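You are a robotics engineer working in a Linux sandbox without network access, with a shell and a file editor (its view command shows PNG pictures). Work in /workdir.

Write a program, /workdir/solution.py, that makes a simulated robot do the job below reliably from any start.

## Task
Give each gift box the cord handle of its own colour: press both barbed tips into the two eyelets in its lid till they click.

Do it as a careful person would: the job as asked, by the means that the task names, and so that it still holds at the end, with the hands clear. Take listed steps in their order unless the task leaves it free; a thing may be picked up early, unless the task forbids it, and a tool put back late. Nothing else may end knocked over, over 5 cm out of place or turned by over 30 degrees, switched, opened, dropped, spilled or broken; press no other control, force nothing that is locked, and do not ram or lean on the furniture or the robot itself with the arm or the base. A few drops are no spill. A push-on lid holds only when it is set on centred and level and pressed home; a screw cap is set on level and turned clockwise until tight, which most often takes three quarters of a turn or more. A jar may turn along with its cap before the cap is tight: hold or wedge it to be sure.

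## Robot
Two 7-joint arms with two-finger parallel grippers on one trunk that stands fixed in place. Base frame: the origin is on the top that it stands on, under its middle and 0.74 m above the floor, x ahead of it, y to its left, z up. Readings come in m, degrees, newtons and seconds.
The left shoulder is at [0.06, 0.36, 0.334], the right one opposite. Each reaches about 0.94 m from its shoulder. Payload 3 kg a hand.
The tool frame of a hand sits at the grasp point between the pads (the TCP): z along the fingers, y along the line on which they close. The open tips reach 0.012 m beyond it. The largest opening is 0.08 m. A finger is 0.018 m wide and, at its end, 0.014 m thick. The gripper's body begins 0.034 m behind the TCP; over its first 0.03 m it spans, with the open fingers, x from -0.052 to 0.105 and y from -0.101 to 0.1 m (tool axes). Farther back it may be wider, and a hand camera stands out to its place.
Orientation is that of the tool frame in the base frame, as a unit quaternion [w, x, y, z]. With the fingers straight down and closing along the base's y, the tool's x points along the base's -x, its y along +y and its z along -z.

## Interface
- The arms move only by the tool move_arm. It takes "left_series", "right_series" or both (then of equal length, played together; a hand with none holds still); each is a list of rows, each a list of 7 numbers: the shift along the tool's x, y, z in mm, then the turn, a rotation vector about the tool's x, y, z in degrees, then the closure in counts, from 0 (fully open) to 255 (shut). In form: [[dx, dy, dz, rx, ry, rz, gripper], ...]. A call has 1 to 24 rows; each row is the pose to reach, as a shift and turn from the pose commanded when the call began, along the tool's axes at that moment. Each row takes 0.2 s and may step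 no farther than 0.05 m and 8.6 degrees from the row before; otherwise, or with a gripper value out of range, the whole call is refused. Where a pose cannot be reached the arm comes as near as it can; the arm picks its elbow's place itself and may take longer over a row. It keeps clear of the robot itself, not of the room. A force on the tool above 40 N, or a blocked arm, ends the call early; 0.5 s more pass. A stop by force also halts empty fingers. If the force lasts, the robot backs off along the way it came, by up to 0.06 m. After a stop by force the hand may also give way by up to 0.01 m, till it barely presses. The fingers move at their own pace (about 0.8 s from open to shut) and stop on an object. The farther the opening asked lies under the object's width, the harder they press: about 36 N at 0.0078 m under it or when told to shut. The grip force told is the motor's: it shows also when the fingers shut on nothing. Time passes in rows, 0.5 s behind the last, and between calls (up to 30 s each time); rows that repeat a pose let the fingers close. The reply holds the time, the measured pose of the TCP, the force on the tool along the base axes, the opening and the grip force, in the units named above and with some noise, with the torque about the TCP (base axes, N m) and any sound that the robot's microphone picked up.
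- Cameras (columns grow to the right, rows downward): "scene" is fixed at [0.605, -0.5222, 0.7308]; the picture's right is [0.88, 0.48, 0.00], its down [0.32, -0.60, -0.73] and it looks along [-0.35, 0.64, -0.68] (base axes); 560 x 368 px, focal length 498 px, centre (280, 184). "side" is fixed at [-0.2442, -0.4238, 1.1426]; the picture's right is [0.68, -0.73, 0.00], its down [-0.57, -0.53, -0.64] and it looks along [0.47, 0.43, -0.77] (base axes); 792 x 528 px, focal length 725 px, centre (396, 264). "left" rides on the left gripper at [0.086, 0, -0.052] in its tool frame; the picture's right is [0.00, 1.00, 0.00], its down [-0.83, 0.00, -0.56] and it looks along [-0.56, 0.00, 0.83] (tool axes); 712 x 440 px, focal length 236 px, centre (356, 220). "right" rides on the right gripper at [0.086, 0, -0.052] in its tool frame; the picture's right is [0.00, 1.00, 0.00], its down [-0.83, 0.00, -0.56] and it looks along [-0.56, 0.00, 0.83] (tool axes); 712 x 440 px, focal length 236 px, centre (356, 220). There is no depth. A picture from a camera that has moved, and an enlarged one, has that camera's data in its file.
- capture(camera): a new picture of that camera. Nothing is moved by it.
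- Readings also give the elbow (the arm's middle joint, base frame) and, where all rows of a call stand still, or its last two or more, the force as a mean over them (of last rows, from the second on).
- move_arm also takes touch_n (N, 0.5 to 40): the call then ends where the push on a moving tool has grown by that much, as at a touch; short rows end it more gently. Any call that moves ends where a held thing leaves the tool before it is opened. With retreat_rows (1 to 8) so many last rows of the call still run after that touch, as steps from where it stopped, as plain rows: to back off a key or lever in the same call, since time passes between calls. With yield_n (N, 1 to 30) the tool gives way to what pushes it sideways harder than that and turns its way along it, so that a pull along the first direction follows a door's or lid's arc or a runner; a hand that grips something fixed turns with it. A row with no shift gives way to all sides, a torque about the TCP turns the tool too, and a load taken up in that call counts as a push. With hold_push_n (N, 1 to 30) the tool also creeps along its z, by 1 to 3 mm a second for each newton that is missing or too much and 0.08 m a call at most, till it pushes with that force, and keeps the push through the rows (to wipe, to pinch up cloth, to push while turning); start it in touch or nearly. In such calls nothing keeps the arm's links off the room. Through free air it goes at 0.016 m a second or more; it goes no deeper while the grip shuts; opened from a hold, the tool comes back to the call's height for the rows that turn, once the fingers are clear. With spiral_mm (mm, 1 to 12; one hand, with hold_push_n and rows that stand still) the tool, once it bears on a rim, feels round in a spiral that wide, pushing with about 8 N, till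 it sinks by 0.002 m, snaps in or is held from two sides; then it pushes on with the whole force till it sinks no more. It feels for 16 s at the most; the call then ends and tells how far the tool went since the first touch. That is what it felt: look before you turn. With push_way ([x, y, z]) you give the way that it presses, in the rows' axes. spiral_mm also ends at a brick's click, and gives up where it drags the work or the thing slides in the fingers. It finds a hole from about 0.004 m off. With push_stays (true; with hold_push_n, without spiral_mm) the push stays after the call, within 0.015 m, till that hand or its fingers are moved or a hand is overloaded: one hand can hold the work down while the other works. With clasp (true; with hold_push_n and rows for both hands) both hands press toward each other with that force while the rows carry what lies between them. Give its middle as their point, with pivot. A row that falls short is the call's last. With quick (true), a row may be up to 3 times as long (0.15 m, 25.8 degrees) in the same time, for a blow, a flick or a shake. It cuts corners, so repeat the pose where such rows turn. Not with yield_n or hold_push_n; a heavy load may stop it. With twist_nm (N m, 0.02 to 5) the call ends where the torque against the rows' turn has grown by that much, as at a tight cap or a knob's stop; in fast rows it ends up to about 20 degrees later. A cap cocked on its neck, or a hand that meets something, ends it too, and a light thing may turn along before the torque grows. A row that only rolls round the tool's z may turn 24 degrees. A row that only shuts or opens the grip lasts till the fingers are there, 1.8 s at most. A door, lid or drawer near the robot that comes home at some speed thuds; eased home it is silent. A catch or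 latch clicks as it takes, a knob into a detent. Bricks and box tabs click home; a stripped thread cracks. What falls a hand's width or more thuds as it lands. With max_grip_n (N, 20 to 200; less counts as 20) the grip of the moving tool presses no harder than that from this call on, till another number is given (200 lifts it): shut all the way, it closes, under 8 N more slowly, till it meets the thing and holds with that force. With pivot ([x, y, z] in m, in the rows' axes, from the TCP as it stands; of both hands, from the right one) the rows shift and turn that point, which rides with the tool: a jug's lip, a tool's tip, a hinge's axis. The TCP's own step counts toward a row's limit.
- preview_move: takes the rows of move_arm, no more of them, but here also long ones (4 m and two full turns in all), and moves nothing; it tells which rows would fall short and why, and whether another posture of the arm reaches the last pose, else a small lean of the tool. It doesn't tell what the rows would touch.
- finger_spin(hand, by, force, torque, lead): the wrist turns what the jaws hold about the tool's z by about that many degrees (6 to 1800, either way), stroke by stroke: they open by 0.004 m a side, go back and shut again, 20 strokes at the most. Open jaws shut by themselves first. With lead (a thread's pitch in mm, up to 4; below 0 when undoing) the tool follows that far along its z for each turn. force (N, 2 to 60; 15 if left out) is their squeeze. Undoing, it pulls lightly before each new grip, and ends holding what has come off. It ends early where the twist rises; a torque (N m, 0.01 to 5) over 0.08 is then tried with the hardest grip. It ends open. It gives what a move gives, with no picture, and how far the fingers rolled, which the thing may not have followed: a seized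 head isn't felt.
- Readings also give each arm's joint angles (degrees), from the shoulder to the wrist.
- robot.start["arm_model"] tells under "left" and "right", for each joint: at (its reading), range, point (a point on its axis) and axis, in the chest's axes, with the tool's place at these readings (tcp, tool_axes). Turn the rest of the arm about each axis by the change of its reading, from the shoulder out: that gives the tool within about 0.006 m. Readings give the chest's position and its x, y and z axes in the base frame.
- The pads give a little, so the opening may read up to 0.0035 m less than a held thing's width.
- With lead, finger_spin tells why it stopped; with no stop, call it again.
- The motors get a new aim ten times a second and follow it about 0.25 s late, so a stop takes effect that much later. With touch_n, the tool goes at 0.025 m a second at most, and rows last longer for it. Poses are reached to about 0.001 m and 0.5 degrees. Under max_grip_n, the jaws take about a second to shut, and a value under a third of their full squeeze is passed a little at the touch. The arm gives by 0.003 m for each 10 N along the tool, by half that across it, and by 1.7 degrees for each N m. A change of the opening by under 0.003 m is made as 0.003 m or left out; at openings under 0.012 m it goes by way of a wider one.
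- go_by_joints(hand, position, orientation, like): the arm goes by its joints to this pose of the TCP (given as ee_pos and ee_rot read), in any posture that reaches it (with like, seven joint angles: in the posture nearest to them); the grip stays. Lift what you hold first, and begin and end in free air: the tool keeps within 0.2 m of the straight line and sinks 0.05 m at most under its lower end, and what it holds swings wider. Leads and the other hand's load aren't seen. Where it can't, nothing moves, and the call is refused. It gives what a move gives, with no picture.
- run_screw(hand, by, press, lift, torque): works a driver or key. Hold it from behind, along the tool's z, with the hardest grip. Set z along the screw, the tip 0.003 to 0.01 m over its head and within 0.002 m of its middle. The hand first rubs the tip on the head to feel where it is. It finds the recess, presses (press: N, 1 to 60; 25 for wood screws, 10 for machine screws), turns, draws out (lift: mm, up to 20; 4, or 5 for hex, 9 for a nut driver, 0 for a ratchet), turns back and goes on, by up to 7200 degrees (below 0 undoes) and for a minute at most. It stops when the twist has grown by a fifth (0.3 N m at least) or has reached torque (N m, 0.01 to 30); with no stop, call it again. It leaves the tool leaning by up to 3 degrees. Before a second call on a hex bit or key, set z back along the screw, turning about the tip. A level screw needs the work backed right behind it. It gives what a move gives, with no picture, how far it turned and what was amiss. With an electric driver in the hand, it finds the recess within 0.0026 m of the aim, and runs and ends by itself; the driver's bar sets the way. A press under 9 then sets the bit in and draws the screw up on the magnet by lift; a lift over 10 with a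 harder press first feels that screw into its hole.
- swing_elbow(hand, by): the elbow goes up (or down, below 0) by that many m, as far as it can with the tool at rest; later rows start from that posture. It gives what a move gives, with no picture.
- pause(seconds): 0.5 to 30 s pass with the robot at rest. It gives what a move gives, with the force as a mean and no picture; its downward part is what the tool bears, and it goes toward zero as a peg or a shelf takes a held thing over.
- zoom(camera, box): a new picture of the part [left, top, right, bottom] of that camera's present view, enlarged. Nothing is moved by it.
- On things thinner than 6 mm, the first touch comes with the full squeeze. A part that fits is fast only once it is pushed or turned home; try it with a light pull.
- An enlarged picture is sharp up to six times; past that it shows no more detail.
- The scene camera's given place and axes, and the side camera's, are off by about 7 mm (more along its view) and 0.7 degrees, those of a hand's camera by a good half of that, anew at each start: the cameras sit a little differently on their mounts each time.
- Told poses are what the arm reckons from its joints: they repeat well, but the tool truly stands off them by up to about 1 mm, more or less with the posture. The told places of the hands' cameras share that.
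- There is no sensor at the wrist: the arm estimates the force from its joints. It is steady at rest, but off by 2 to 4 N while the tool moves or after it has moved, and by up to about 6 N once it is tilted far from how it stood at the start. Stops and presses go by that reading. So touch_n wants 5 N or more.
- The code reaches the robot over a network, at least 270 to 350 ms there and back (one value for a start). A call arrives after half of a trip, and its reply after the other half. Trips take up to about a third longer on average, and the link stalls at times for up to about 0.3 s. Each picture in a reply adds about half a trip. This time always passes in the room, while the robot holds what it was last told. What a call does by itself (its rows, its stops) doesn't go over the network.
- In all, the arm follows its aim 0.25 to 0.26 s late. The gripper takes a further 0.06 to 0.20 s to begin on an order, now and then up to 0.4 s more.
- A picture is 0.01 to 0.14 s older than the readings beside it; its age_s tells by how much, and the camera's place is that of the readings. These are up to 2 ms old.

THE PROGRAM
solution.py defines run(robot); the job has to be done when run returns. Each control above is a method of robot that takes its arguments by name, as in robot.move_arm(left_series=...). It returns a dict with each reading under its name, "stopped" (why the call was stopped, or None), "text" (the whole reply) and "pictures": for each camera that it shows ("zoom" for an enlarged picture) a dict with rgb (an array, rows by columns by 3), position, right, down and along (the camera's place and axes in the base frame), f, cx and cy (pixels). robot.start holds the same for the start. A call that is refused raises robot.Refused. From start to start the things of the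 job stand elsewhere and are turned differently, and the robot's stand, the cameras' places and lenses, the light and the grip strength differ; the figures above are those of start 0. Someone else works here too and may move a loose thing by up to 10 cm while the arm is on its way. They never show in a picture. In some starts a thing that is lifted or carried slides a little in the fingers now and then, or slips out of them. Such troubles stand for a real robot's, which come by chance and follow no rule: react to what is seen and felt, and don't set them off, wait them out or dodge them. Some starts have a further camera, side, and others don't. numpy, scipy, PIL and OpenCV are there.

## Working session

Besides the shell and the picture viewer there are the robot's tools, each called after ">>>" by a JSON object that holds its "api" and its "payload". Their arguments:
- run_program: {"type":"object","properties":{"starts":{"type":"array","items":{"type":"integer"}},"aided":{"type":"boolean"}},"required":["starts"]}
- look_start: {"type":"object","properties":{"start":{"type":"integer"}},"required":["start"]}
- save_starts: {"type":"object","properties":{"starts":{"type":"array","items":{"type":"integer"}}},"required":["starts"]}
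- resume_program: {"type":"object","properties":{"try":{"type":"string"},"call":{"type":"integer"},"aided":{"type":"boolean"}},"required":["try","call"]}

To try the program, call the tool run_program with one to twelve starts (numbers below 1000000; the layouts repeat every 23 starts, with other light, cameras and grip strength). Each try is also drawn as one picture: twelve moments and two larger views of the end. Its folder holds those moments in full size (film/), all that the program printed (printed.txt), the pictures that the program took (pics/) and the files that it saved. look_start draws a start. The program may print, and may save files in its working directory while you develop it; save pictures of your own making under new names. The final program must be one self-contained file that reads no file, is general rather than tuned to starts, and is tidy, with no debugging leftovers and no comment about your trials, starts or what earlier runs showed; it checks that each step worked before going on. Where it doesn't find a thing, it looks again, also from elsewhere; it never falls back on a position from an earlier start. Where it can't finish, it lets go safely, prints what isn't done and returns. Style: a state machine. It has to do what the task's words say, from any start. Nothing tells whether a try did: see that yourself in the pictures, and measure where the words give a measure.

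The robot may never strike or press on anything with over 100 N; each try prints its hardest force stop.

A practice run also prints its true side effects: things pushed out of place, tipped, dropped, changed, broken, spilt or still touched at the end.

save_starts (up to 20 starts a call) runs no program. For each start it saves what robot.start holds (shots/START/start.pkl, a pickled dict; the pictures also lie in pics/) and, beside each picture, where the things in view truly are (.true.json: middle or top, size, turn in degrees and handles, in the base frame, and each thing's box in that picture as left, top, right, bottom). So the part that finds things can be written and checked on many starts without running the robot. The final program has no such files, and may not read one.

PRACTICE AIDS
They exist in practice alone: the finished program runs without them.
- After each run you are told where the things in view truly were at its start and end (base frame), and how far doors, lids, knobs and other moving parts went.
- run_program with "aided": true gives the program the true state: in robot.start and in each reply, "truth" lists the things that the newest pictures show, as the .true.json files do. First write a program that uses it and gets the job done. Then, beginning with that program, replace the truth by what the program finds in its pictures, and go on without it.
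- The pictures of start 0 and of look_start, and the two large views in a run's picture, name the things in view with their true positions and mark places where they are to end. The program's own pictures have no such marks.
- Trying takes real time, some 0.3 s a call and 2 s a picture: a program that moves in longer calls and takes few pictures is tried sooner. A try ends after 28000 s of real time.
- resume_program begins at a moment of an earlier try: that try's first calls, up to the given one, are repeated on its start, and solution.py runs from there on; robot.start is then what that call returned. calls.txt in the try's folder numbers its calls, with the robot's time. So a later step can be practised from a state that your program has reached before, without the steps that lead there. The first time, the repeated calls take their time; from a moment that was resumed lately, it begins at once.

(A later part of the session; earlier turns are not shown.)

```bash
cd /workdir && cat src/e_job.py
```

```text
# ---------------------------------------------------------------- the job

class Job:
    """The state machine: each state is a method that returns the next one, or None at the end."""

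    def __init__(self, robot):
        self.arms = [Arm(robot, side) for side in ("right", "left")]
        self.world = World()
        self.plan = None
        self.tip = None
        self.hold = None
        self.taken_at = None
        self.tried = []
        self.refused = []
        self.misses = 0
        self.reseats = 0

    @property
    def box(self):
        return self.tip.box

    @property
    def open_boxes(self):
        return [box for box in self.world.boxes if box.empty and box.mishaps < PATIENCE]

    # Moves and looks that several states use.

    def rise(self, z):
        if self.arm.place[2] < z - 0.005:
            self.arm.follow([at_height(self.arm.pose, z)])

    def travel(self, joints, load=None):
        """Bring the working arm to a posture; tell whether it got there."""
        self.arm.parked = False
        for attempt in range(4):
            ways = routes(self.world, self.arm, self.arm.joints, joints, load)
            if not ways and load is None:
                self.rise(min(self.arm.place[2] + 0.1, 0.45))
            elif ways and all(self.arm.swing_to(stop) for stop in ways[attempt % len(ways)][1]):
                return True
            elif not ways or self.arm.reply.get("stopped"):
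                break
        return False

    def park(self):
        if not self.arm.parked:
            self.rise(0.2)
            self.arm.parked = self.travel(PARK_JOINTS)

    def work_with(self, arm):
        if arm is not self.arm:
            self.park()
            self.arm = arm

    def go_to_any(self, poses):
        """Bring the empty hand to the easiest of these poses; the earlier ones are preferred."""
        plans = rate(self.world, self.arm, [([pose], 0.3 * k, None) for k, pose in enumerate(poses)])
        plans = easiest(replace(plan, cost=plan.cost + effort(self.arm.joints, plan.joints[0])) for plan in plans)
        return any(self.travel(plan.joints[0]) for plan in plans[:2])

    def overview(self, x, y, z):
        """A view of the table from a camera place high over it, or None."""
        if self.go_to_any([pose_with(CAMERA_AT, np.array([x, y, z]), angle, -20.0) for angle in (0.0, 15.0, -15.0)]):
            return self.arm.look(np.array([x - 0.02, y, 0.0]), 0.61 * z)
        return None

    def boxes_moved(self, view):
        """Put each box where the view shows it; tell whether one was far from where it was thought to be."""
        moved = False
        for box in self.world.boxes:
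            seen = find_box(view, box.hue, self.world.chart_foot + 0.02)
            if seen is None:
                continue
            turn = wrap(2 * (seen.angle - box.angle)) / 2
            seen.angle, seen.seated = box.angle + turn, box.seated
            far = length(seen.middle - box.middle) > 0.014 or abs(turn) > 10.0
            if far and (settle_on_eyelets(view, seen, 0.014) or not box.empty):
                box.middle, box.angle, moved = seen.middle, seen.angle, True
        return moved

    def find_tip_again(self, radius):
        """Look closely where the chosen tip was; tell whether it is still about there."""
        old = self.tip
        traces = Traces(self.arm.look(old.middle, radius), self.box, self.world.boxes, old.middle, radius, radius / 110)
        tip = traces.tip_near(np.r_[old.front[:2], old.angle])
        if tip.score < 0.6 or tip.is_apart_from(old) or abs(wrap(tip.angle - old.angle)) > 20.0:
            return False
        self.tip = tip
        return True

    def see_hold(self):
        """How the tip sits between the fingers, or None if it isn't seen there."""
        arm = self.arm
        return fit_hold(arm.look(arm.place + arm.turn @ self.hold.middle, 0.028), arm.place, arm.turn, self.hold)

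    def still_held(self):
        """Check that the tip is in the fingers, and note how it sits there now."""
        if self.arm.holds:
            self.hold = self.see_hold() or replace(self.hold, is_seen=False)
        return self.arm.holds

    def over_eyelet(self, height):
        """The pose that has the nose so high over the place that is to be tried."""
        angle, off = self.plan.poses[-3, 3], SEARCH[self.misses]
        shift = off[0] * heading(angle) + off[1] * heading(angle + 90.0) + height * UP
        return self.hold.upright(self.box.eyelet(self.plan.about) + shift, angle)

    def is_free(self, pose):
        return np.isfinite(self.world.hand_cost(self.arm, *frames([pose]), slack=0.003)[0])

    def untried(self, plans):
        return [plan for plan in plans if not any(plan.is_like(old) for old in self.refused)]

    def another_way(self):
        self.refused.append(self.plan)
        return self.carry

    def mishap(self, state):
        self.box.mishaps += 1
        return state

    def set_down(self, regrip):
        """Lay the held tip on the table, or else as low as the hand can go; tell the plan that was followed."""
        world, arm, box = self.world, self.arm, self.box
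        self.rise(0.13 if any(box.seated) else CARRY_Z)
        self.refused = []
        plans = plan_lay_down(world, self.arms, arm, self.hold, box, regrip)
        plans += plan_put_back(world, arm, self.taken_at, box)
        while arm.holds and len(self.refused) < 4:
            plan = next(iter(reached_from(world, arm.joints, self.untried(plans), box, 34)), None)
            if plan is None:
                break
            if self.travel(plan.joints[0], box) and arm.reaches(plan.poses[1:]):
                if arm.follow(plan.poses[1:-3], stride=0.025):
                    arm.follow(plan.poses[-3:-2], touch_n=10.0)
                    return plan
            self.refused.append(plan)
        lower = list(takewhile(self.is_free, (at_height(arm.pose, z) for z in np.arange(arm.place[2], 0.04, -0.01))))
        if arm.holds and lower:
            arm.follow(lower[-1:], touch_n=10.0)
        return None

    # The states.

    def start(self):
        """Take both hands up and out of the way."""
        for arm in self.arms:
            arm.set_opening(OPENING)
            arm.follow([at_height(arm.pose, 0.45) - [0.06, 0, 0, 0, 0]])
        for self.arm in self.arms[::-1]:
            self.park()
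        return self.find_boxes

    def find_boxes(self):
        """Find the boxes by their colours and their eyelets."""
        world = self.world
        for place in VIEWPOINTS:
            view = self.overview(*place)
            for hue in [] if view is None else vivid_hues(view):
                box = find_box(view, hue, 1.0) if all(abs(wrap(hue - box.hue)) > 25 for box in world.boxes) else None
                if box and settle_on_eyelets(view, box, 0.016):
                    world.boxes.append(box)
            if len(world.boxes) >= USUAL_BOXES:
                break
        if not world.boxes:
            return self.finish
        world.chart_foot = max(box.corners()[:, 0].max() for box in world.boxes)
        return self.calibrate

    def calibrate(self):
        """Find how each hand's camera sits on its mount, from views of the eyelets."""
        for arm in self.arms:
            self.work_with(arm)
            for _ in range(3):
                view = self.overview(*VIEWPOINTS[0])
                if view is None:
                    continue
                self.boxes_moved(view)
                views, middle = [view], np.mean([box.middle for box in self.world.boxes], 0)
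                for far, angle, tilt in CALIBRATION_VIEWS:
                    if self.go_to_any([looking_at(middle, far + more, angle + turn, tilt)
                                       for more, turn in product((0.0, 0.04), (0.0, 10.0, -10.0))]):
                        views.append(arm.look())
                mount = fit_mount(views, np.array([box.eyelet(which) for box in self.world.boxes for which in (0, 1)]))
                if mount is not None:
                    arm.mount = mount
                    break
        return self.survey

    def survey(self):
        """See where the boxes stand and the loose tips lie now."""
        world = self.world
        if not self.open_boxes:
            return self.finish
        world.tips = []
        for place in VIEWPOINTS:
            view = self.overview(*place)
            if view is None:
                continue
            self.boxes_moved(view)
            for box in world.boxes:
                settle_on_eyelets(view, box, 0.012)
                traces = Traces(view, box, world.boxes, np.array([0.17, 0.0, 0.0]), 0.48, 0.0015)
                known = [tip for tip in world.tips if tip.box is box]
                tips = [tip for tip in traces.tips() if tip.front[0] < world.chart_foot + 0.02
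                        and all(tip.is_apart_from(other) for other in known)]
                world.tips += tips[:len(box.empty) - len(known)]
                if not known:
                    world.cords[box] = traces.places
            if all(any(tip.box is box for tip in world.tips) for box in self.open_boxes):
                break
        return self.choose

    def choose(self):
        """Pick a tip, a hand and a way to take it; a handle that is half in is preferred."""
        world, plans = self.world, []
        for box in self.open_boxes:
            tips = [tip for tip in world.tips if tip.box is box]
            plans += plan_handle(world, self.arms, box, tips) if tips else []
        costs = {tip: crowding(world, tip) - 4.0 * any(tip.box.seated) for tip in world.tips}
        for plan in plans:
            plan.cost += costs[plan.about] + 0.2 * (plan.arm is not self.arm)
            plan.cost += sum(0.5 + 3.0 * plan.is_like(old) for old in self.tried if not plan.about.is_apart_from(old.about))
        if plans:
            self.plan = easiest(plans)[0]
            self.tip = self.plan.about
            return self.approach
        for box in self.open_boxes:
            box.mishaps += PATIENCE // 2
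        self.work_with(self.arms[self.arm is self.arms[0]])
        return self.survey

    def approach(self):
        """Come down over the tip, checking on the way that it and the boxes are where they were."""
        plan, arm, first = self.plan, self.plan.arm, self.tip
        self.work_with(arm)
        self.tried.append(plan)
        if not (self.travel(plan.joints[0]) and arm.reaches(plan.poses[1:]) and arm.follow(plan.poses[1:2])):
            return self.mishap(self.choose)
        if self.boxes_moved(arm.look()) or not self.find_tip_again(0.09):
            return self.mishap(self.survey)

        def grasp():
            return grasp_pose(self.tip, plan.poses[3, 3] + wrap(self.tip.angle - first.angle), plan.poses[3, 4])

        if not (self.is_free(grasp()) and arm.follow([raised(grasp(), 0.035)]) and self.find_tip_again(0.05)):
            return self.mishap(self.let_go)
        arm.follow([raised(grasp(), 0.02), grasp()], touch_n=12.0)
        return self.grasp if length(arm.place - grasp()[:3]) < 0.005 else self.mishap(self.let_go)

    def grasp(self):
        """Shut the fingers on the sleeve and lift it."""
        arm = self.arm
        arm.grip(0.0)
        if not arm.holds:
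            return self.mishap(self.let_go)
        self.hold, self.taken_at, self.refused = Hold.of(self.tip, arm.place, arm.turn), arm.pose, []
        self.rise(0.05)
        return self.carry if self.still_held() else self.mishap(self.let_go)

    def carry(self):
        """Take the tip toward an eyelet, if it sits well in the fingers and there is a way."""
        world, arm, box = self.world, self.arm, self.box
        if arm.holds:
            self.rise(0.13 if any(box.seated) else CARRY_Z)
        if not self.still_held():
            return self.mishap(self.let_go)
        if box.mishaps >= PATIENCE or len(self.refused) > 3 or not (self.hold.is_seen or box.mishaps > 5):
            return self.put_away
        if not self.hold.is_fit_to_press:
            return self.lay_down
        if any(box.seated):
            plans = plan_last_eyelet(world, arm, self.hold, box)
        else:
            plans = plan_first_eyelet(world, arm, self.hold, box, lay_outs(world, self.arms, box))
        plans = reached_from(world, arm.joints, self.untried(plans), box, 10)
        if not plans:
            return self.lay_down
        self.plan, self.misses, self.reseats = plans[0], 0, 0
        if self.travel(self.plan.joints[0], box) and arm.reaches(self.plan.poses[1:]):
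            return self.locate_eyelet
        return self.another_way()

    def locate_eyelet(self):
        """Measure the eyelet with this hand's own camera on the way down, and bring the barb over it."""
        arm, box, which = self.arm, self.box, self.plan.about
        if not self.still_held():
            return self.mishap(self.let_go)
        if self.boxes_moved(arm.look()) or not self.hold.is_fit_to_press:
            return self.mishap(self.carry)
        way = list(self.plan.poses[1:-3])
        while way and not arm.sees(box.eyelet(which)):
            if not arm.follow([way.pop(0)], stride=0.025):
                return self.another_way()
        view = arm.look(box.middle, 0.06)
        settle_on_eyelets(view, box, 0.012)
        eyelet = find_eyelet(view, box.eyelet(which), 0.006)
        if eyelet is not None:
            box.middle = box.middle + eyelet - box.eyelet(which)
        return self.line_up if arm.follow([*way, self.over_eyelet(HOVER)], stride=0.025) else self.another_way()

    def line_up(self):
        """From close by, correct the eyelet's place across the line of sight."""
        arm, box, which = self.arm, self.box, self.plan.about
        if not self.still_held():
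            return self.mishap(self.let_go)
        eyelet = find_eyelet(arm.look(box.eyelet(which), 0.02), box.eyelet(which), 0.004)
        side = arm.turn[:, 1] * LEVEL
        if eyelet is not None and abs(side @ (eyelet - box.eyelet(which))) < 0.0017:
            box.middle = box.middle + side * (side @ (eyelet - box.eyelet(which)))
        return self.aim if self.hold.is_seen else self.another_way()

    def aim(self):
        """Set the barb upright just over the eyelet, anew for as long as it shifts in the fingers."""
        for _ in range(4):
            before = self.hold
            if not (before.is_fit_to_press and self.is_free(self.over_eyelet(-BARB_LENGTH))):
                return self.mishap(self.carry)
            if not self.arm.follow([self.over_eyelet(0.004)], stride=0.012):
                break
            if not self.still_held():
                return self.mishap(self.let_go)
            if self.hold.is_like(before):
                return self.press
        return self.another_way()

    def press(self):
        """Push down in short steps till the barb clicks; the arm's give tells how hard it bears."""
        arm = self.arm
        top, at_rest, asked, depth = arm.place[2], arm.read("wrist_force"), 0.0, 0.0
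        nose = top + (arm.turn @ self.hold.nose)[2]
        for step in (0.006, 0.002, 0.002, *[0.003] * 5):
            sideways = SIDE_GIVE * (arm.read("wrist_force") - at_rest) * LEVEL * (depth > 0.003)
            free = arm.nudge(sideways - step * UP)
            asked += step
            gone = top - arm.place[2]
            depth, give = LID_Z - (nose - gone), asked - gone
            most_give = 0.0075 + 0.001 * self.reseats if depth > 0.003 else 0.0032
            if "snap" in arm.reply["text"]:
                arm.nudge(-0.0025 * UP)
                arm.nudge(max(asked + 0.0015 - (top - arm.place[2]), 0.0) * UP)
                self.box.seated[self.plan.about] = True
                return self.let_go
            if not free or give > most_give or depth > 0.0115:
                break
        if depth > 0.003 and give > 0.002 and self.reseats < 3 and arm.holds:
            arm.nudge((give - 0.001) * UP)
            return self.reseat
        arm.nudge((asked + max(LID_Z + 0.004 - nose, 0.0)) * UP)
        self.misses += 1
        return self.aim if depth <= 0.003 and self.misses < len(SEARCH) else self.mishap(self.put_away)

    def reseat(self):
        """With the barb part way in, let the tip stand free, and take hold of it as it stands."""
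        arm, box = self.arm, self.box
        self.reseats += 1
        arm.grip(CAGE)
        standing = self.see_hold()
        if standing is not None:
            box.middle = box.middle + arm.turn[:, 1] * LEVEL * (standing.nose[1] - self.hold.nose[1])
        arm.follow([self.over_eyelet(-0.007)], stride=0.012)
        arm.grip(0.0)
        return self.press if arm.holds else self.mishap(self.let_go)

    def lay_down(self):
        """Lay the tip flat where the fingers can take a better hold of it."""
        self.plan = self.set_down(regrip=True)
        return self.mishap(self.regrip if self.plan and self.plan.about and self.arm.holds else self.let_go)

    def put_away(self):
        """Lay the tip flat in order to look at everything anew."""
        self.set_down(regrip=False)
        return self.mishap(self.let_go)

    def regrip(self):
        """With the tip lying between them, open the fingers a little and lean them toward its barb."""
        arm, take = self.arm, self.plan.poses[-2]
        self.tip = self.plan.about
        arm.grip(CAGE)
        arm.follow([raised(take, 0.002), take], touch_n=12.0)
        return self.grasp if length(arm.place - take[:3]) < 0.005 else self.let_go

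    def let_go(self):
        """Open the fingers and draw the hand back along them, then up."""
        arm = self.arm
        arm.grip(OPENING)
        if arm.place[2] < 0.12 and self.is_free(backed_off(arm.pose)):
            arm.follow([backed_off(arm.pose)], stride=0.015)
        self.rise(0.2)
        return self.survey

    def recover(self):
        """After a step that broke off: put down what is held and look at everything anew."""
        if not self.world.boxes:
            return self.find_boxes
        return self.put_away if self.arm.holds else self.let_go

    def finish(self):
        """Take the hands out of the way."""
        for self.arm in (self.arm, *self.arms):
            self.park()
        return None

    def report(self):
        if not self.world.boxes:
            print("Not done: no gift box was found.")
        for box in self.world.boxes:
            if box.empty:
                print(f"Not done: {len(box.empty)} of 2 tips aren't in the box at {box.middle[:2].round(2)}.")


def run(robot):
    job = Job(robot)
    state, fallbacks = job.start, [job.finish, job.let_go] + [job.recover] * MOST_FAULTS
    while state:
        try:
            state = state()
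        except Exception as fault:
            print(f"The step {state.__name__} broke off: {fault}")
            state = fallbacks.pop() if fallbacks else None
    job.report()
```

```bash
cd /workdir && cat src/b_view.py && cat build.sh && cat dev/dbg.py && ls dev runs 2>/dev/null | head -100
```

```text
# ---------------------------------------------------------------- pictures

class View:
    """A picture with its camera; the mount is the camera's shift and turn from its told place."""

    def __init__(self, picture, mount):
        self.picture = picture
        self.rgb = picture["rgb"]
        self.focal, self.middle = picture["f"], np.array([picture["cx"], picture["cy"]])
        told = np.array([picture["right"], picture["down"], picture["along"]]).T
        self.origin = picture["position"] + told @ mount[:3]
        self.axes = told @ Rotation.from_rotvec(mount[3:]).as_matrix()

    def pixels(self, points):
        """Array coordinates (column, row) of points."""
        seen = (points - self.origin) @ self.axes
        return self.middle - 0.5 + self.focal * seen[..., :2] / np.maximum(seen[..., 2:], 1e-3)

    def rays(self, pixels):
        flat = (pixels + 0.5 - self.middle) / self.focal
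        return unit(np.concatenate([flat, np.ones_like(flat[..., :1])], -1) @ self.axes.T)

    def on_level(self, pixels, z):
        rays = self.rays(np.asarray(pixels, float))
        return self.origin + rays * ((z - self.origin[2]) / np.minimum(rays[..., 2:], -1e-3))

    def shows(self, points):
        """Whether all these points are in the picture and are seen well from above."""
        pixels, steep = self.pixels(points), unit(self.origin - points)[..., 2] > 0.4
        return bool(steep.all() and (pixels > 0).all() and (pixels < self.rgb.shape[1::-1]).all())

    def sample(self, points):
        """The colours seen at a grid of points; black where the picture doesn't reach."""
        where = self.pixels(points).astype(np.float32)
        return cv2.remap(self.rgb, where[..., 0], where[..., 1], cv2.INTER_LINEAR)


class Flat:
    """What a view shows of a level square, redrawn as seen from straight above."""

    def __init__(self, view, middle, reach, step):
        ticks = np.arange(-reach, reach + step / 2, step)
        self.step = step
        self.points = middle + np.stack([*np.meshgrid(ticks, ticks, indexing="ij"), np.zeros((len(ticks),) * 2)], -1)
        self.rgb = view.sample(self.points).astype(np.float32)

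    def cells(self, points):
        return (points - self.points[0, 0])[..., :2] / self.step

    def at(self, layer, points):
        return map_coordinates(layer, np.moveaxis(self.cells(points), -1, 0), order=1)

    def disc(self, radius):
        size = int(radius / self.step)
        return (np.hypot(*np.mgrid[-size:size + 1, -size:size + 1]) <= radius / self.step).astype(np.uint8)

    def blur(self, layer, sigma):
        return cv2.GaussianBlur(layer.astype(np.float32), (0, 0), sigma / self.step)

    def outline(self, points):
        """The cells inside the convex hull of points."""
        hull = cv2.convexHull(np.round(16 * self.cells(points)[:, ::-1]).clip(-1e6, 1e6).astype(np.int32))
        return cv2.fillConvexPoly(np.zeros(self.rgb.shape[:2], np.uint8), hull, 1, shift=4) > 0

    def joins(self, mask, one, other):
        """Whether two points lie on the same piece of a mask."""
        pieces = cv2.connectedComponents(mask.astype(np.uint8))[1]
        rows, columns = self.cells(np.array([one, other])).astype(int).clip(0, len(pieces) - 1).T
        return len(set(pieces[rows, columns])) == 1

    def blobs(self, mask, radius):
        """The mask's parts that are thick enough to hold a disc."""
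        count, labels = cv2.connectedComponents(cv2.morphologyEx(mask.astype(np.uint8), cv2.MORPH_OPEN,
                                                                 self.disc(radius)))
        return [labels == label for label in range(1, count)]


def colour_plane(rgb):
    """Each colour as a complex number: its angle is the hue and its size the saturation."""
    rgb = rgb.astype(np.float32)
    return rgb @ np.exp(2j * np.pi / 3 * np.arange(3)).astype(np.complex64) / (rgb.max(-1) + 10)


def tint(rgb, hue):
    """How much each colour is of this hue, from 0 to 1."""
    colour = colour_plane(rgb) * np.complex64(np.exp(-1j * np.radians(hue)))
    return np.clip((colour.real - 1.1 * np.abs(colour.imag)) / 0.4, 0.0, 1.0)


def vivid_hues(view):
    """The hues of the strongly coloured things in a view."""
    colour = colour_plane(cv2.blur(view.rgb, (3, 3)))
    counts = np.histogram(np.angle(colour[np.abs(colour) > 0.4], deg=True), 360, (-180, 180))[0]
    counts = gaussian_filter1d(counts.astype(float), 5.0, mode="wrap")
    tallest = np.max([np.roll(counts, shift) for shift in range(-25, 26)], 0)
    return np.flatnonzero((counts == tallest) & (counts > 0.03 * counts.max())) - 179.5


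def polish(score, start, steps):
    """The nearby arguments that give the highest score, and that score."""
    simplex = np.vstack([np.zeros(len(steps)), np.eye(len(steps))])
    best = minimize(lambda change: -score(start + change * steps), simplex[0], method="Nelder-Mead",
                    options={"initial_simplex": simplex, "xatol": 0.03, "fatol": 1e-3})
    return start + best.x * steps, -best.fun


def find_eyelet(view, near, reach):
    """The middle of the pale or dark dot on a lid within reach of a place, or None."""
    flat = Flat(view, near, reach + 0.009, 0.0004)
    chroma = flat.blur(flat.rgb.max(-1) - flat.rgb.min(-1), 0.0005)
    lid = np.median(chroma)
    if lid < 15:
        return None
    lack = np.clip(1 - chroma / lid, 0.0, 1.0)
    dot = flat.disc(0.8 * EYELET_RADIUS)
    round_it = heading(np.arange(0.0, 360.0, 30.0)) * 0.007
    inside = cv2.filter2D(lack, -1, dot / dot.sum())
    within = np.linalg.norm(flat.points - near, axis=-1) < reach
    places = flat.points[within]
    contrast = inside[within] - np.sort(flat.at(lack, places[:, None] + round_it), 1)[:, -2]
    if contrast.max() < 0.2:
        return None
    middle = places[contrast.argmax()]
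    level = 0.4 * flat.at(inside, middle[None])[0]
    for _ in range(3):
        weight = np.clip(lack - level, 0.0, level) * (np.linalg.norm(flat.points - middle, axis=-1) < 0.0058)
        middle = np.average(flat.points.reshape(-1, 3), 0, weight.ravel() + 1e-9)
    return middle


def find_box(view, hue, farthest):
    """The box of this hue by its outline, no farther ahead than given, or None."""
    flat = Flat(view, np.array([0.35, 0.0, LID_Z]), 0.52, 0.004)
    found = []
    for blob in flat.blobs(tint(flat.rgb, hue) > 0.5, 0.016):
        if not 0.6 < blob.sum() * flat.step ** 2 / LID_AREA < 3.5:
            continue
        middle = flat.points[blob].mean(0)
        if middle[0] > farthest or not view.shows(middle):
            continue
        near = Flat(view, middle, 0.13, 0.0015)
        parts = near.blobs(tint(near.rgb, hue) > 0.5, 0.004)
        if not parts:
            continue
        shape = max(parts, key=np.sum)

        def match(values):
            corners = Box(hue, np.r_[values[:2], LID_Z], values[2]).corners()
            lid, whole = near.outline(corners[1::2]), near.outline(view.on_level(view.pixels(corners), LID_Z))
            return ((shape & lid).sum() - (shape & ~whole).sum()) * near.step ** 2 / LID_AREA

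        first = max((np.r_[middle[:2], angle] for angle in range(0, 180, 15)), key=match)
        found.append(polish(match, first, np.array([0.008, 0.008, 8.0])))
    values, score = max(found, key=lambda fit: fit[1], default=(np.zeros(3), 0.0))
    box = Box(hue, np.r_[values[:2], LID_Z], values[2])
    return box if score > 0.87 and view.shows(box.corners()[1::2]) else None


def settle_on_eyelets(view, box, reach=0.008):
    """Move a box onto those of its empty eyelets that the view shows, and tell how many they are."""
    seen = {which: find_eyelet(view, box.eyelet(which), reach) for which in (0, 1) if not box.seated[which]}
    seen = {which: place for which, place in seen.items() if place is not None}
    if len(seen) == 2:
        if abs(np.linalg.norm(seen[1] - seen[0]) - EYELET_GAP) > 0.004:
            return 0
        box.angle = bearing(seen[1] - seen[0])
    if seen:
        box.middle = box.middle + np.mean([place - box.eyelet(which) for which, place in seen.items()], 0)
    return len(seen)


def patch(along, across):
    return np.array(list(product(along, across))) / 1000


SLEEVE_SPOTS = patch(np.arange(-18.5, 0, 3.4), (-4.5, -1.5, 1.5, 4.5))
BESIDE_SPOTS = patch(np.arange(-17.0, 0, 3.0), (-8.5, 8.5))
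AHEAD_SPOTS = patch((1.5, 4.0), (-4.5, -1.5, 1.5, 4.5))
BARB_SPOTS = patch((3.0, 5.0, 7.0, 9.0), (-1.0, 1.0))
BESIDE_BARB_SPOTS = patch((4.0, 8.0), (-7.0, 7.0))
CORD_SPOTS = patch((-25.0, -28.0), (0.0,))


class Traces:
    """What a view shows of one box's handle in a square of the table."""

    def __init__(self, view, box, boxes, middle, reach, step):
        self.box, self.boxes = box, boxes
        self.flat = flat = Flat(view, np.r_[middle[:2], SLEEVE_RADIUS], reach, step)
        self.colour = colour = tint(flat.rgb, box.hue)
        for other in boxes:
            hidden = flat.outline(view.on_level(view.pixels(other.corners()), SLEEVE_RADIUS))
            colour[cv2.dilate(hidden.astype(np.uint8), flat.disc(0.003)) > 0] = 0.0
        for blob in flat.blobs(colour > 0.5, 0.012):
            colour[cv2.dilate(blob.astype(np.uint8), flat.disc(0.006)) > 0] = 0.0
        self.soft, self.light = flat.blur(colour, 0.0007), flat.blur(np.log(flat.rgb.min(-1) + 10), 0.0007)

    @property
    def places(self):
        """The places that the handle covers."""
        return self.flat.points[self.colour > 0.35]

    def marks(self, values):
        """For a sleeve's front and heading: the colour on, beside and ahead of it, the barb and the cord."""
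        axes = np.array([heading(values[2]), heading(values[2] + 90.0)])

        def mean(layer, spots):
            return self.flat.at(layer, np.r_[values[:2], 0.0] + spots @ axes).mean()

        barb = np.clip(mean(self.light, BARB_SPOTS) - mean(self.light, BESIDE_BARB_SPOTS), -0.3, 0.6)
        return (mean(self.soft, SLEEVE_SPOTS), mean(self.soft, BESIDE_SPOTS), mean(self.soft, AHEAD_SPOTS),
                barb, mean(self.soft, CORD_SPOTS))

    def match(self, values):
        return np.dot(self.marks(values), (1.0, -0.6, -0.45, 0.4, 0.1))

    def tip_near(self, values):
        values, score = polish(self.match, values, np.array([0.002, 0.002, 8.0]))
        return Tip(self.box, np.r_[values[:2], SLEEVE_RADIUS], wrap(values[2]), score)

    def tips(self):
        """The tips that lie flat, the clearest first."""
        flat, found, tips = self.flat, [], []
        for blob in flat.blobs(self.colour > 0.5, 0.004):
            places = flat.points[blob][:, :2]
            order = places[np.argsort(places @ np.linalg.eigh(np.cov(places.T))[1][:, 1])]
            for part in np.array_split(order, int(np.clip(len(order) * flat.step ** 2 / 0.00016, 1, 6))):
                guesses = (np.r_[part.mean(0) + 0.011 * heading(angle)[:2], angle] for angle in range(0, 360, 15))
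                found.append(self.tip_near(max(guesses, key=self.match)))
        for tip in sorted(found, key=lambda tip: -tip.score):
            has_barb = self.marks(np.r_[tip.front[:2], tip.angle])[3] > 0.08
            if tip.score > 0.68 and has_barb and all(tip.is_apart_from(other) for other in tips):
                tips.append(tip)
        if len(tips) > 1:
            any_colour = np.max([tint(flat.rgb, other.hue) for other in self.boxes], 0)
            ends = tips[0].middle, tips[1].middle
            covered = flat.joins(any_colour > 0.15, *ends) and not flat.joins(self.colour > 0.15, *ends)
            tips[0].covered = tips[1].covered = covered
        return tips


def fit_mount(views, eyelets):
    """The camera's shift and turn that make these views agree on the eyelets, or None if they show too few."""
    sightings = []
    for view in views:
        seen = {k: find_eyelet(view, eyelet, 0.018) for k, eyelet in enumerate(eyelets)}
        seen = {k: view.pixels(place) for k, place in seen.items() if place is not None}
        if seen:
            sightings.append((view.picture, list(seen), np.array(list(seen.values()))))
    if len(sightings) < 4:
        return None

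    def misses(values):
        mount, places = values[:6], values[6:].reshape(-1, 2)
        parts = [(View(picture, mount).on_level(pixels, LID_Z)[:, :2] - places[which]).ravel() / 0.0003
                 for picture, which, pixels in sightings]
        return np.concatenate(parts + [mount / np.repeat([0.004, 0.008], 3), (places - eyelets[:, :2]).ravel() / 0.02])

    values = np.r_[np.zeros(6), eyelets[:, :2].ravel()]
    for scale in (10.0, 1.0):
        fit = least_squares(misses, values, loss="cauchy", f_scale=scale, x_scale=0.001)
        values = fit.x
    return values[:6] if np.median(np.abs(fit.fun)) < 2.0 else None


def tip_edges():
    """Points on the edges of an eight-sided tip that points along x, from its nose.

    Each row has the place, the edge's direction, the normals of the faces that meet
    there, and whether the edge is on the round barb and so shows only as an outline.
    """
    def corner(ring, angle):
        back, radius = TIP_PROFILE[ring]
        return np.r_[-back, radius / np.cos(np.pi / 8) * heading(angle)[:2]]

    def normal(ring, angle):
        back, wider = TIP_PROFILE[ring + 1] - TIP_PROFILE[ring]
        return np.r_[wider, back * heading(angle)[:2]]

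    edges = []
    for ring, angle in product(range(1, len(TIP_PROFILE) - 1), np.arange(0.0, 360.0, 45.0)):
        start, face = corner(ring, angle + 22.5), normal(ring, angle)
        edges.append((start, corner(ring, angle - 22.5), face, normal(ring - 1, angle), False))
        if TIP_PROFILE[ring + 1, 0] > TIP_PROFILE[ring, 0]:
            edges.append((start, corner(ring + 1, angle + 22.5), face, normal(ring, angle + 45.0),
                          TIP_PROFILE[ring, 0] < BARB_LENGTH))
    rows = []
    for start, end, *rest in edges:
        count = int(np.linalg.norm(end - start) / 0.0016) + 1
        rows += [np.hstack([start + (end - start) * (k + 0.5) / count, unit(end - start), *rest]) for k in range(count)]
    return np.array(rows)


TIP_EDGES = tip_edges()


class Edges:
    """Which way a view's edges run, with faint and strong ones made alike."""

    def __init__(self, view, blur):
        smooth = cv2.GaussianBlur(np.sqrt(view.rgb.astype(np.float32) + 4), (0, 0), blur)
        down, right = np.gradient(smooth, axis=(0, 1))
        twice = ((right + 1j * down) ** 2).sum(-1)
        size = np.sqrt(np.abs(twice)).astype(np.float32)
        twice /= (size + 1e-6) * (cv2.dilate(size, np.ones((2 * int(2 * blur) + 1,) * 2, np.uint8)) + 0.08 / blur)
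        self.view, self.layer = view, np.dstack([twice.real, twice.imag]).astype(np.float32)

    def match(self, noses, axes):
        """How well a tip with each of these noses and axes fits the edges, from 0 to 1."""
        place, way, one, other = np.split(TIP_EDGES[:, :12], 4, axis=1)
        eye = (self.view.origin - noses)[:, None] @ axes - place
        one, other = (eye * one).sum(-1) > 0, (eye * other).sum(-1) > 0
        seen = np.where(TIP_EDGES[:, 12] > 0, one ^ other, one | other)
        pixels, further = (self.view.pixels(noses[:, None] + points @ axes.transpose(0, 2, 1))
                           for points in (place, place + 1e-4 * way))
        angle = 2 * np.arctan2(*np.moveaxis(further - pixels, -1, 0)[::-1])
        found = cv2.remap(self.layer, pixels.astype(np.float32), None, cv2.INTER_LINEAR)
        across = -found[..., 0] * np.cos(angle) - found[..., 1] * np.sin(angle)
        return (seen * np.maximum(across, 0.0)).sum(1) / seen.sum(1)


def fit_tip(view, tips_at, ticks):
    """The values at which a tip fits a view best, and how well; the search starts from a grid of ticks.

    tips_at gives the noses and the axes for rows of values.
    """
    steps = np.array([row[1] - row[0] for row in ticks])
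    moves = np.array([move for move in product((-1, 0, 1), repeat=len(ticks)) if np.abs(move).sum() <= 2])
    values = np.array(list(product(*ticks)), float)
    edges = Edges(view, 3.0)
    scores = np.concatenate([edges.match(*tips_at(part)) for part in np.array_split(values, len(values) // 400 + 1)])
    for blur, share, rounds, kept in ((3.0, 0.45, 3, 12), (1.8, 0.22, 4, 6), (1.2, 0.09, 6, 3)):
        edges, values = Edges(view, blur), values[np.argsort(-scores)[:kept]]
        for _ in range(rounds):
            near = values[:, None] + share * steps * moves
            scores = edges.match(*tips_at(near.reshape(-1, len(ticks)))).reshape(near.shape[:2])
            values, scores = near[np.arange(len(near)), scores.argmax(1)], scores.max(1)
    return values[scores.argmax()], scores.max()


def rolled(along, side, roll):
    """Axes of tips with these directions, rolled about them."""
    cos, sin = np.moveaxis(heading(roll)[..., :2, None], -2, 0)
    third = np.cross(along, side)
    return np.stack([along, cos * side + sin * third, cos * third - sin * side], -1)


def fit_hold(view, place, turn, hold):
    """How the tip sits in the fingers by the hand's own view, or None if it isn't seen there.

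    Its distance and slant are the least sure, so they are changed only where that fits clearly better.
    """
    ray = unit(hold.middle - CAMERA_AT)
    shifts = np.array([np.cross(ray, SIDE), SIDE, ray]) / 1000

    def tips_at(values):
        roll, across, side, farther, slant = np.pad(values, ((0, 0), (0, 5 - values.shape[1]))).T
        along = heading(hold.slant + slant)[:, [0, 2, 1]]
        noses = hold.middle + np.c_[across, side, farther] @ shifts + TIP_LENGTH / 2 * along
        return place + noses @ turn.T, turn @ rolled(along, SIDE, roll)

    ticks = [(0, 22.5), np.arange(-10, 10.1, 0.625), np.arange(-1.5, 1.6, 0.75)]
    values, score = fit_tip(view, tips_at, ticks)
    others, other_score = fit_tip(view, tips_at, ticks + [(-6, 0, 6), np.arange(-24, 25, 12)])
    if other_score > max(score + 0.07, 0.39):
        values = others
    elif score < (0.29 if abs(values[1]) < 3.0 else 0.35):
        return None
    nose, axes = (part[0] for part in tips_at(values[None]))
    return Hold((nose - place) @ turn, bearing((axes[:, 0] @ turn)[::2]))
#!/bin/bash
cd /workdir; cat src/a_head.py src/b_view.py src/c_arm.py src/d_world.py src/e_job.py > solution.py
if [ "$1" != final ]; then cat dev/dbg.py >> solution.py; fi
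if [ -f "$1" ]; then cat $1 >> solution.py; fi
python -m py_compile solution.py && rm -rf __pycache__ && wc -l solution.py


# ---- development wrapper
import pickle, time, traceback
np.set_printoptions(precision=4, suppress=True, linewidth=220)
TIME_OUT = 1000
MORE_STATES = ()
def hook(spy, cur, log, seq): pass
class Spy:
    def __init__(s, robot, log):
        s.r, s.log, s.start, s.Refused, s.n, s.t, s.truth = robot, log, robot.start, robot.Refused, 0, 0.0, robot.start.get('truth')
        s.known = {}
    def __getattr__(s, name):
        def call(**k):
            s.n += 1
            try: r = getattr(s.r, name)(**k)
            except s.Refused as e:
                s.log(f'    #{s.n} {name} REFUSED {str(e)[:200]}'); raise
            s.t = r.get('time_s', s.t); s.truth = r.get('truth', s.truth)
            side = k.get('hand') or k.get('camera') or ('left' if 'left_series' in k else 'right')
            o = f'    #{s.n} {s.t:.1f} {name} {side[0]}'
            if name == 'preview_move': o += ' ' + r['text'][:200].replace('\n', ' ')
            elif name in ('move_arm', 'go_by_joints'):
                if name == 'move_arm': o += ' n%d %s' % (len(k[side + '_series']), np.round(k[side + '_series'][-1], 1))
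                else: o += ' like %s' % np.round(k['like'])
                o += ' -> %s F %s w %.4f q %s' % (np.array(r[side + '_ee_pos']), np.array(r[side + '_wrist_force']), r[side + '_gripper_width'], np.round(r[side + '_joint angles']))
                if r['stopped']: o += ' STOPPED ' + str(r['stopped'])
            o += ''.join(' <' + l + '>' for l in r.get('text', '').split('\n') if 'heard' in l)
            s.log(o)
            for t in r.get('truth') or []:
                if 'gift' in t['name']:
                    c = np.r_[t['centre'], t['yaw'] / 1000]; old = s.known.get(t['name'])
                    if old is not None and np.abs(c - old).max() > 0.0025: s.log(f'    TRUTH moved {t["name"]} {old} -> {c}')
                    if old is None or np.abs(c - old).max() > 0.0025: s.known[t['name']] = c
            return r
        return call
SHORT = dict(survey='S', choose='c', approach='a', grasp='g', carry='C', locate_eyelet='l', line_up='u', aim='m', reseat='X', put_away='A', press='P', lay_down='L', regrip='R', let_go='o ', finish='F', start='', find_boxes='', calibrate='', recover='!')
SHORT.update({k: '[' + k + ']' for k in MORE_STATES})
real_run = run
def run(robot):
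    import functools
    f = open('log.txt', 'w')
    def log(x): f.write(x + '\n'); f.flush()
    spy = Spy(robot, log); seq = []; shots = []; worlds = {}; cur = {}
    look = Arm.look
    def spy_look(arm, *a):
        job = cur['job']; v = look(arm, *a); p = dict(v.picture); p['rgb'] = cv2.imencode('.png', p['rgb'])[1]
        shots.append(dict(n=spy.n, state=seq[-1], side=arm.side, pic=p, mount=arm.mount, place=arm.place, turn=arm.turn, args=a, truth=spy.truth,
                          hold=job.hold and (job.hold.nose, job.hold.slant), hue=job.tip and job.box.hue, width=float(arm.read('gripper_width')),
                          boxes=[(b.hue, b.middle, b.angle, list(b.seated)) for b in job.world.boxes], foot=job.world.chart_foot))
        return v
    Arm.look = spy_look
    fh = fit_hold
    def spy_fit(view, place, turn, hold, *a):
        h = fh(view, place, turn, hold, *a); log('    hold %s %.1f -> %s' % (hold.nose * 1000, hold.slant, h and '%s %.1f' % (h.nose * 1000, h.slant))); return h
    globals()['fit_hold'] = spy_fit
    def wrapped(name, method):
        @functools.wraps(method)
        def state(job):
            cur['job'] = job; cur['state'] = name
            t0 = time.process_time(); log(f'{name} @{spy.t:.1f} #{spy.n}'); seq.append(name)
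            W = job.world
            if name in ('choose', 'carry', 'lay_down', 'put_away') + MORE_STATES:
                ix = W.boxes.index
                worlds[spy.n, name] = dict(boxes=[(b.hue, b.middle, b.angle, list(b.seated), b.mishaps) for b in W.boxes], foot=W.chart_foot,
                    tips=[(ix(t.box), t.front, t.angle, t.score, t.covered) for t in W.tips], cords={ix(b): c for b, c in W.cords.items()},
                    hold=job.hold and (job.hold.nose, job.hold.slant), box=job.tip and ix(job.box), side=job.arm.side, joints=job.arm.joints, mounts=[a.mount for a in job.arms])
            try: nxt = method(job)
            except Exception:
                log(traceback.format_exc()); print(traceback.format_exc()[-500:]); raise
            if name in ('survey', 'find_boxes', 'locate_eyelet', 'line_up'): log('  boxes ' + '; '.join('%d %s %.1f %s m%d' % (b.hue, b.middle[:2], b.angle, np.array(b.seated, int), b.mishaps) for b in W.boxes))
            if name == 'survey': log('  tips ' + '; '.join('%d %s %.0f s%.2f c%d' % (t.box.hue, t.front.round(3), t.angle, t.score, t.covered) for t in W.tips))
            if name == 'calibrate': log('  mounts ' + ' '.join(str(a.mount * 1000) for a in job.arms))
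            if name in ('choose', 'carry', 'lay_down') and job.plan and job.tip: log('  plan %s hue %d cost %.1f first %s last %s about %s' % (job.plan.arm.side, job.box.hue, job.plan.cost, job.plan.poses[0].round(3), job.plan.poses[-1].round(3), job.plan.about if isinstance(job.plan.about, int) else ''))
            log('  cpu %.1f' % (time.process_time() - t0))
            if spy.t > TIME_OUT: log('TIME OUT'); return None
            return nxt
        return state
    for name in SHORT: setattr(Job, name, wrapped(name, getattr(Job, name)))
    hook(spy, cur, log, seq)
    real_run(spy)
    pickle.dump(shots, open('shots.pkl', 'wb'))
    pickle.dump((worlds, {k: v for k, v in robot.start.items() if k != 'truth'}), open('worlds.pkl', 'wb'))
    print('%.0f s' % spy.t, ''.join(SHORT.get(x, x) for x in seq), [sum(b.seated) for b in cur['job'].world.boxes])
dev:
align.py
align2.py
bk.py
cal.py
cal1.py
collect.py
data.py
dbg.py
e1.py
e2.py
e3.py
e4.py
e5.py
e6.py
e7.py
e8.py
e9.py
ed.py
elbow.py
elbow2.py
fh.py
fh2.py
g1.py
inhand.py
kin.py
kinc.py
lib0.py
mk.py
mounts.pkl
odd.py
outl.py
pole.py
press.py
press2.py
rp.py
sh.py
t1.py
t10.py
t11.py
t2.py
t3.py
t3b.py
t4.py
t5.py
t6.py
t7.py
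t8.py
t9.py
w1.py
w2.py
w3.py
w4.py

runs:
002_start0
003_start0
004_start0
005_start0
006_start0
007_start0
008_start0
009_start0
010_start0
010_start5
011_start1
011_start10
011_start11
011_start2
011_start3
011_start4
011_start6
011_start7
011_start8
011_start9
012_start0
012_start4
013_start0
013_start1
013_start2
013_start3
013_start5
013_start6
013_start7
013_start8
014_start0
014_start7
015_start0
015_start3
016_start0
016_start5
016_start7
016_start8
017_start8
018_start0
018_start1
018_start31
018_start5
018_start54
018_start8
```

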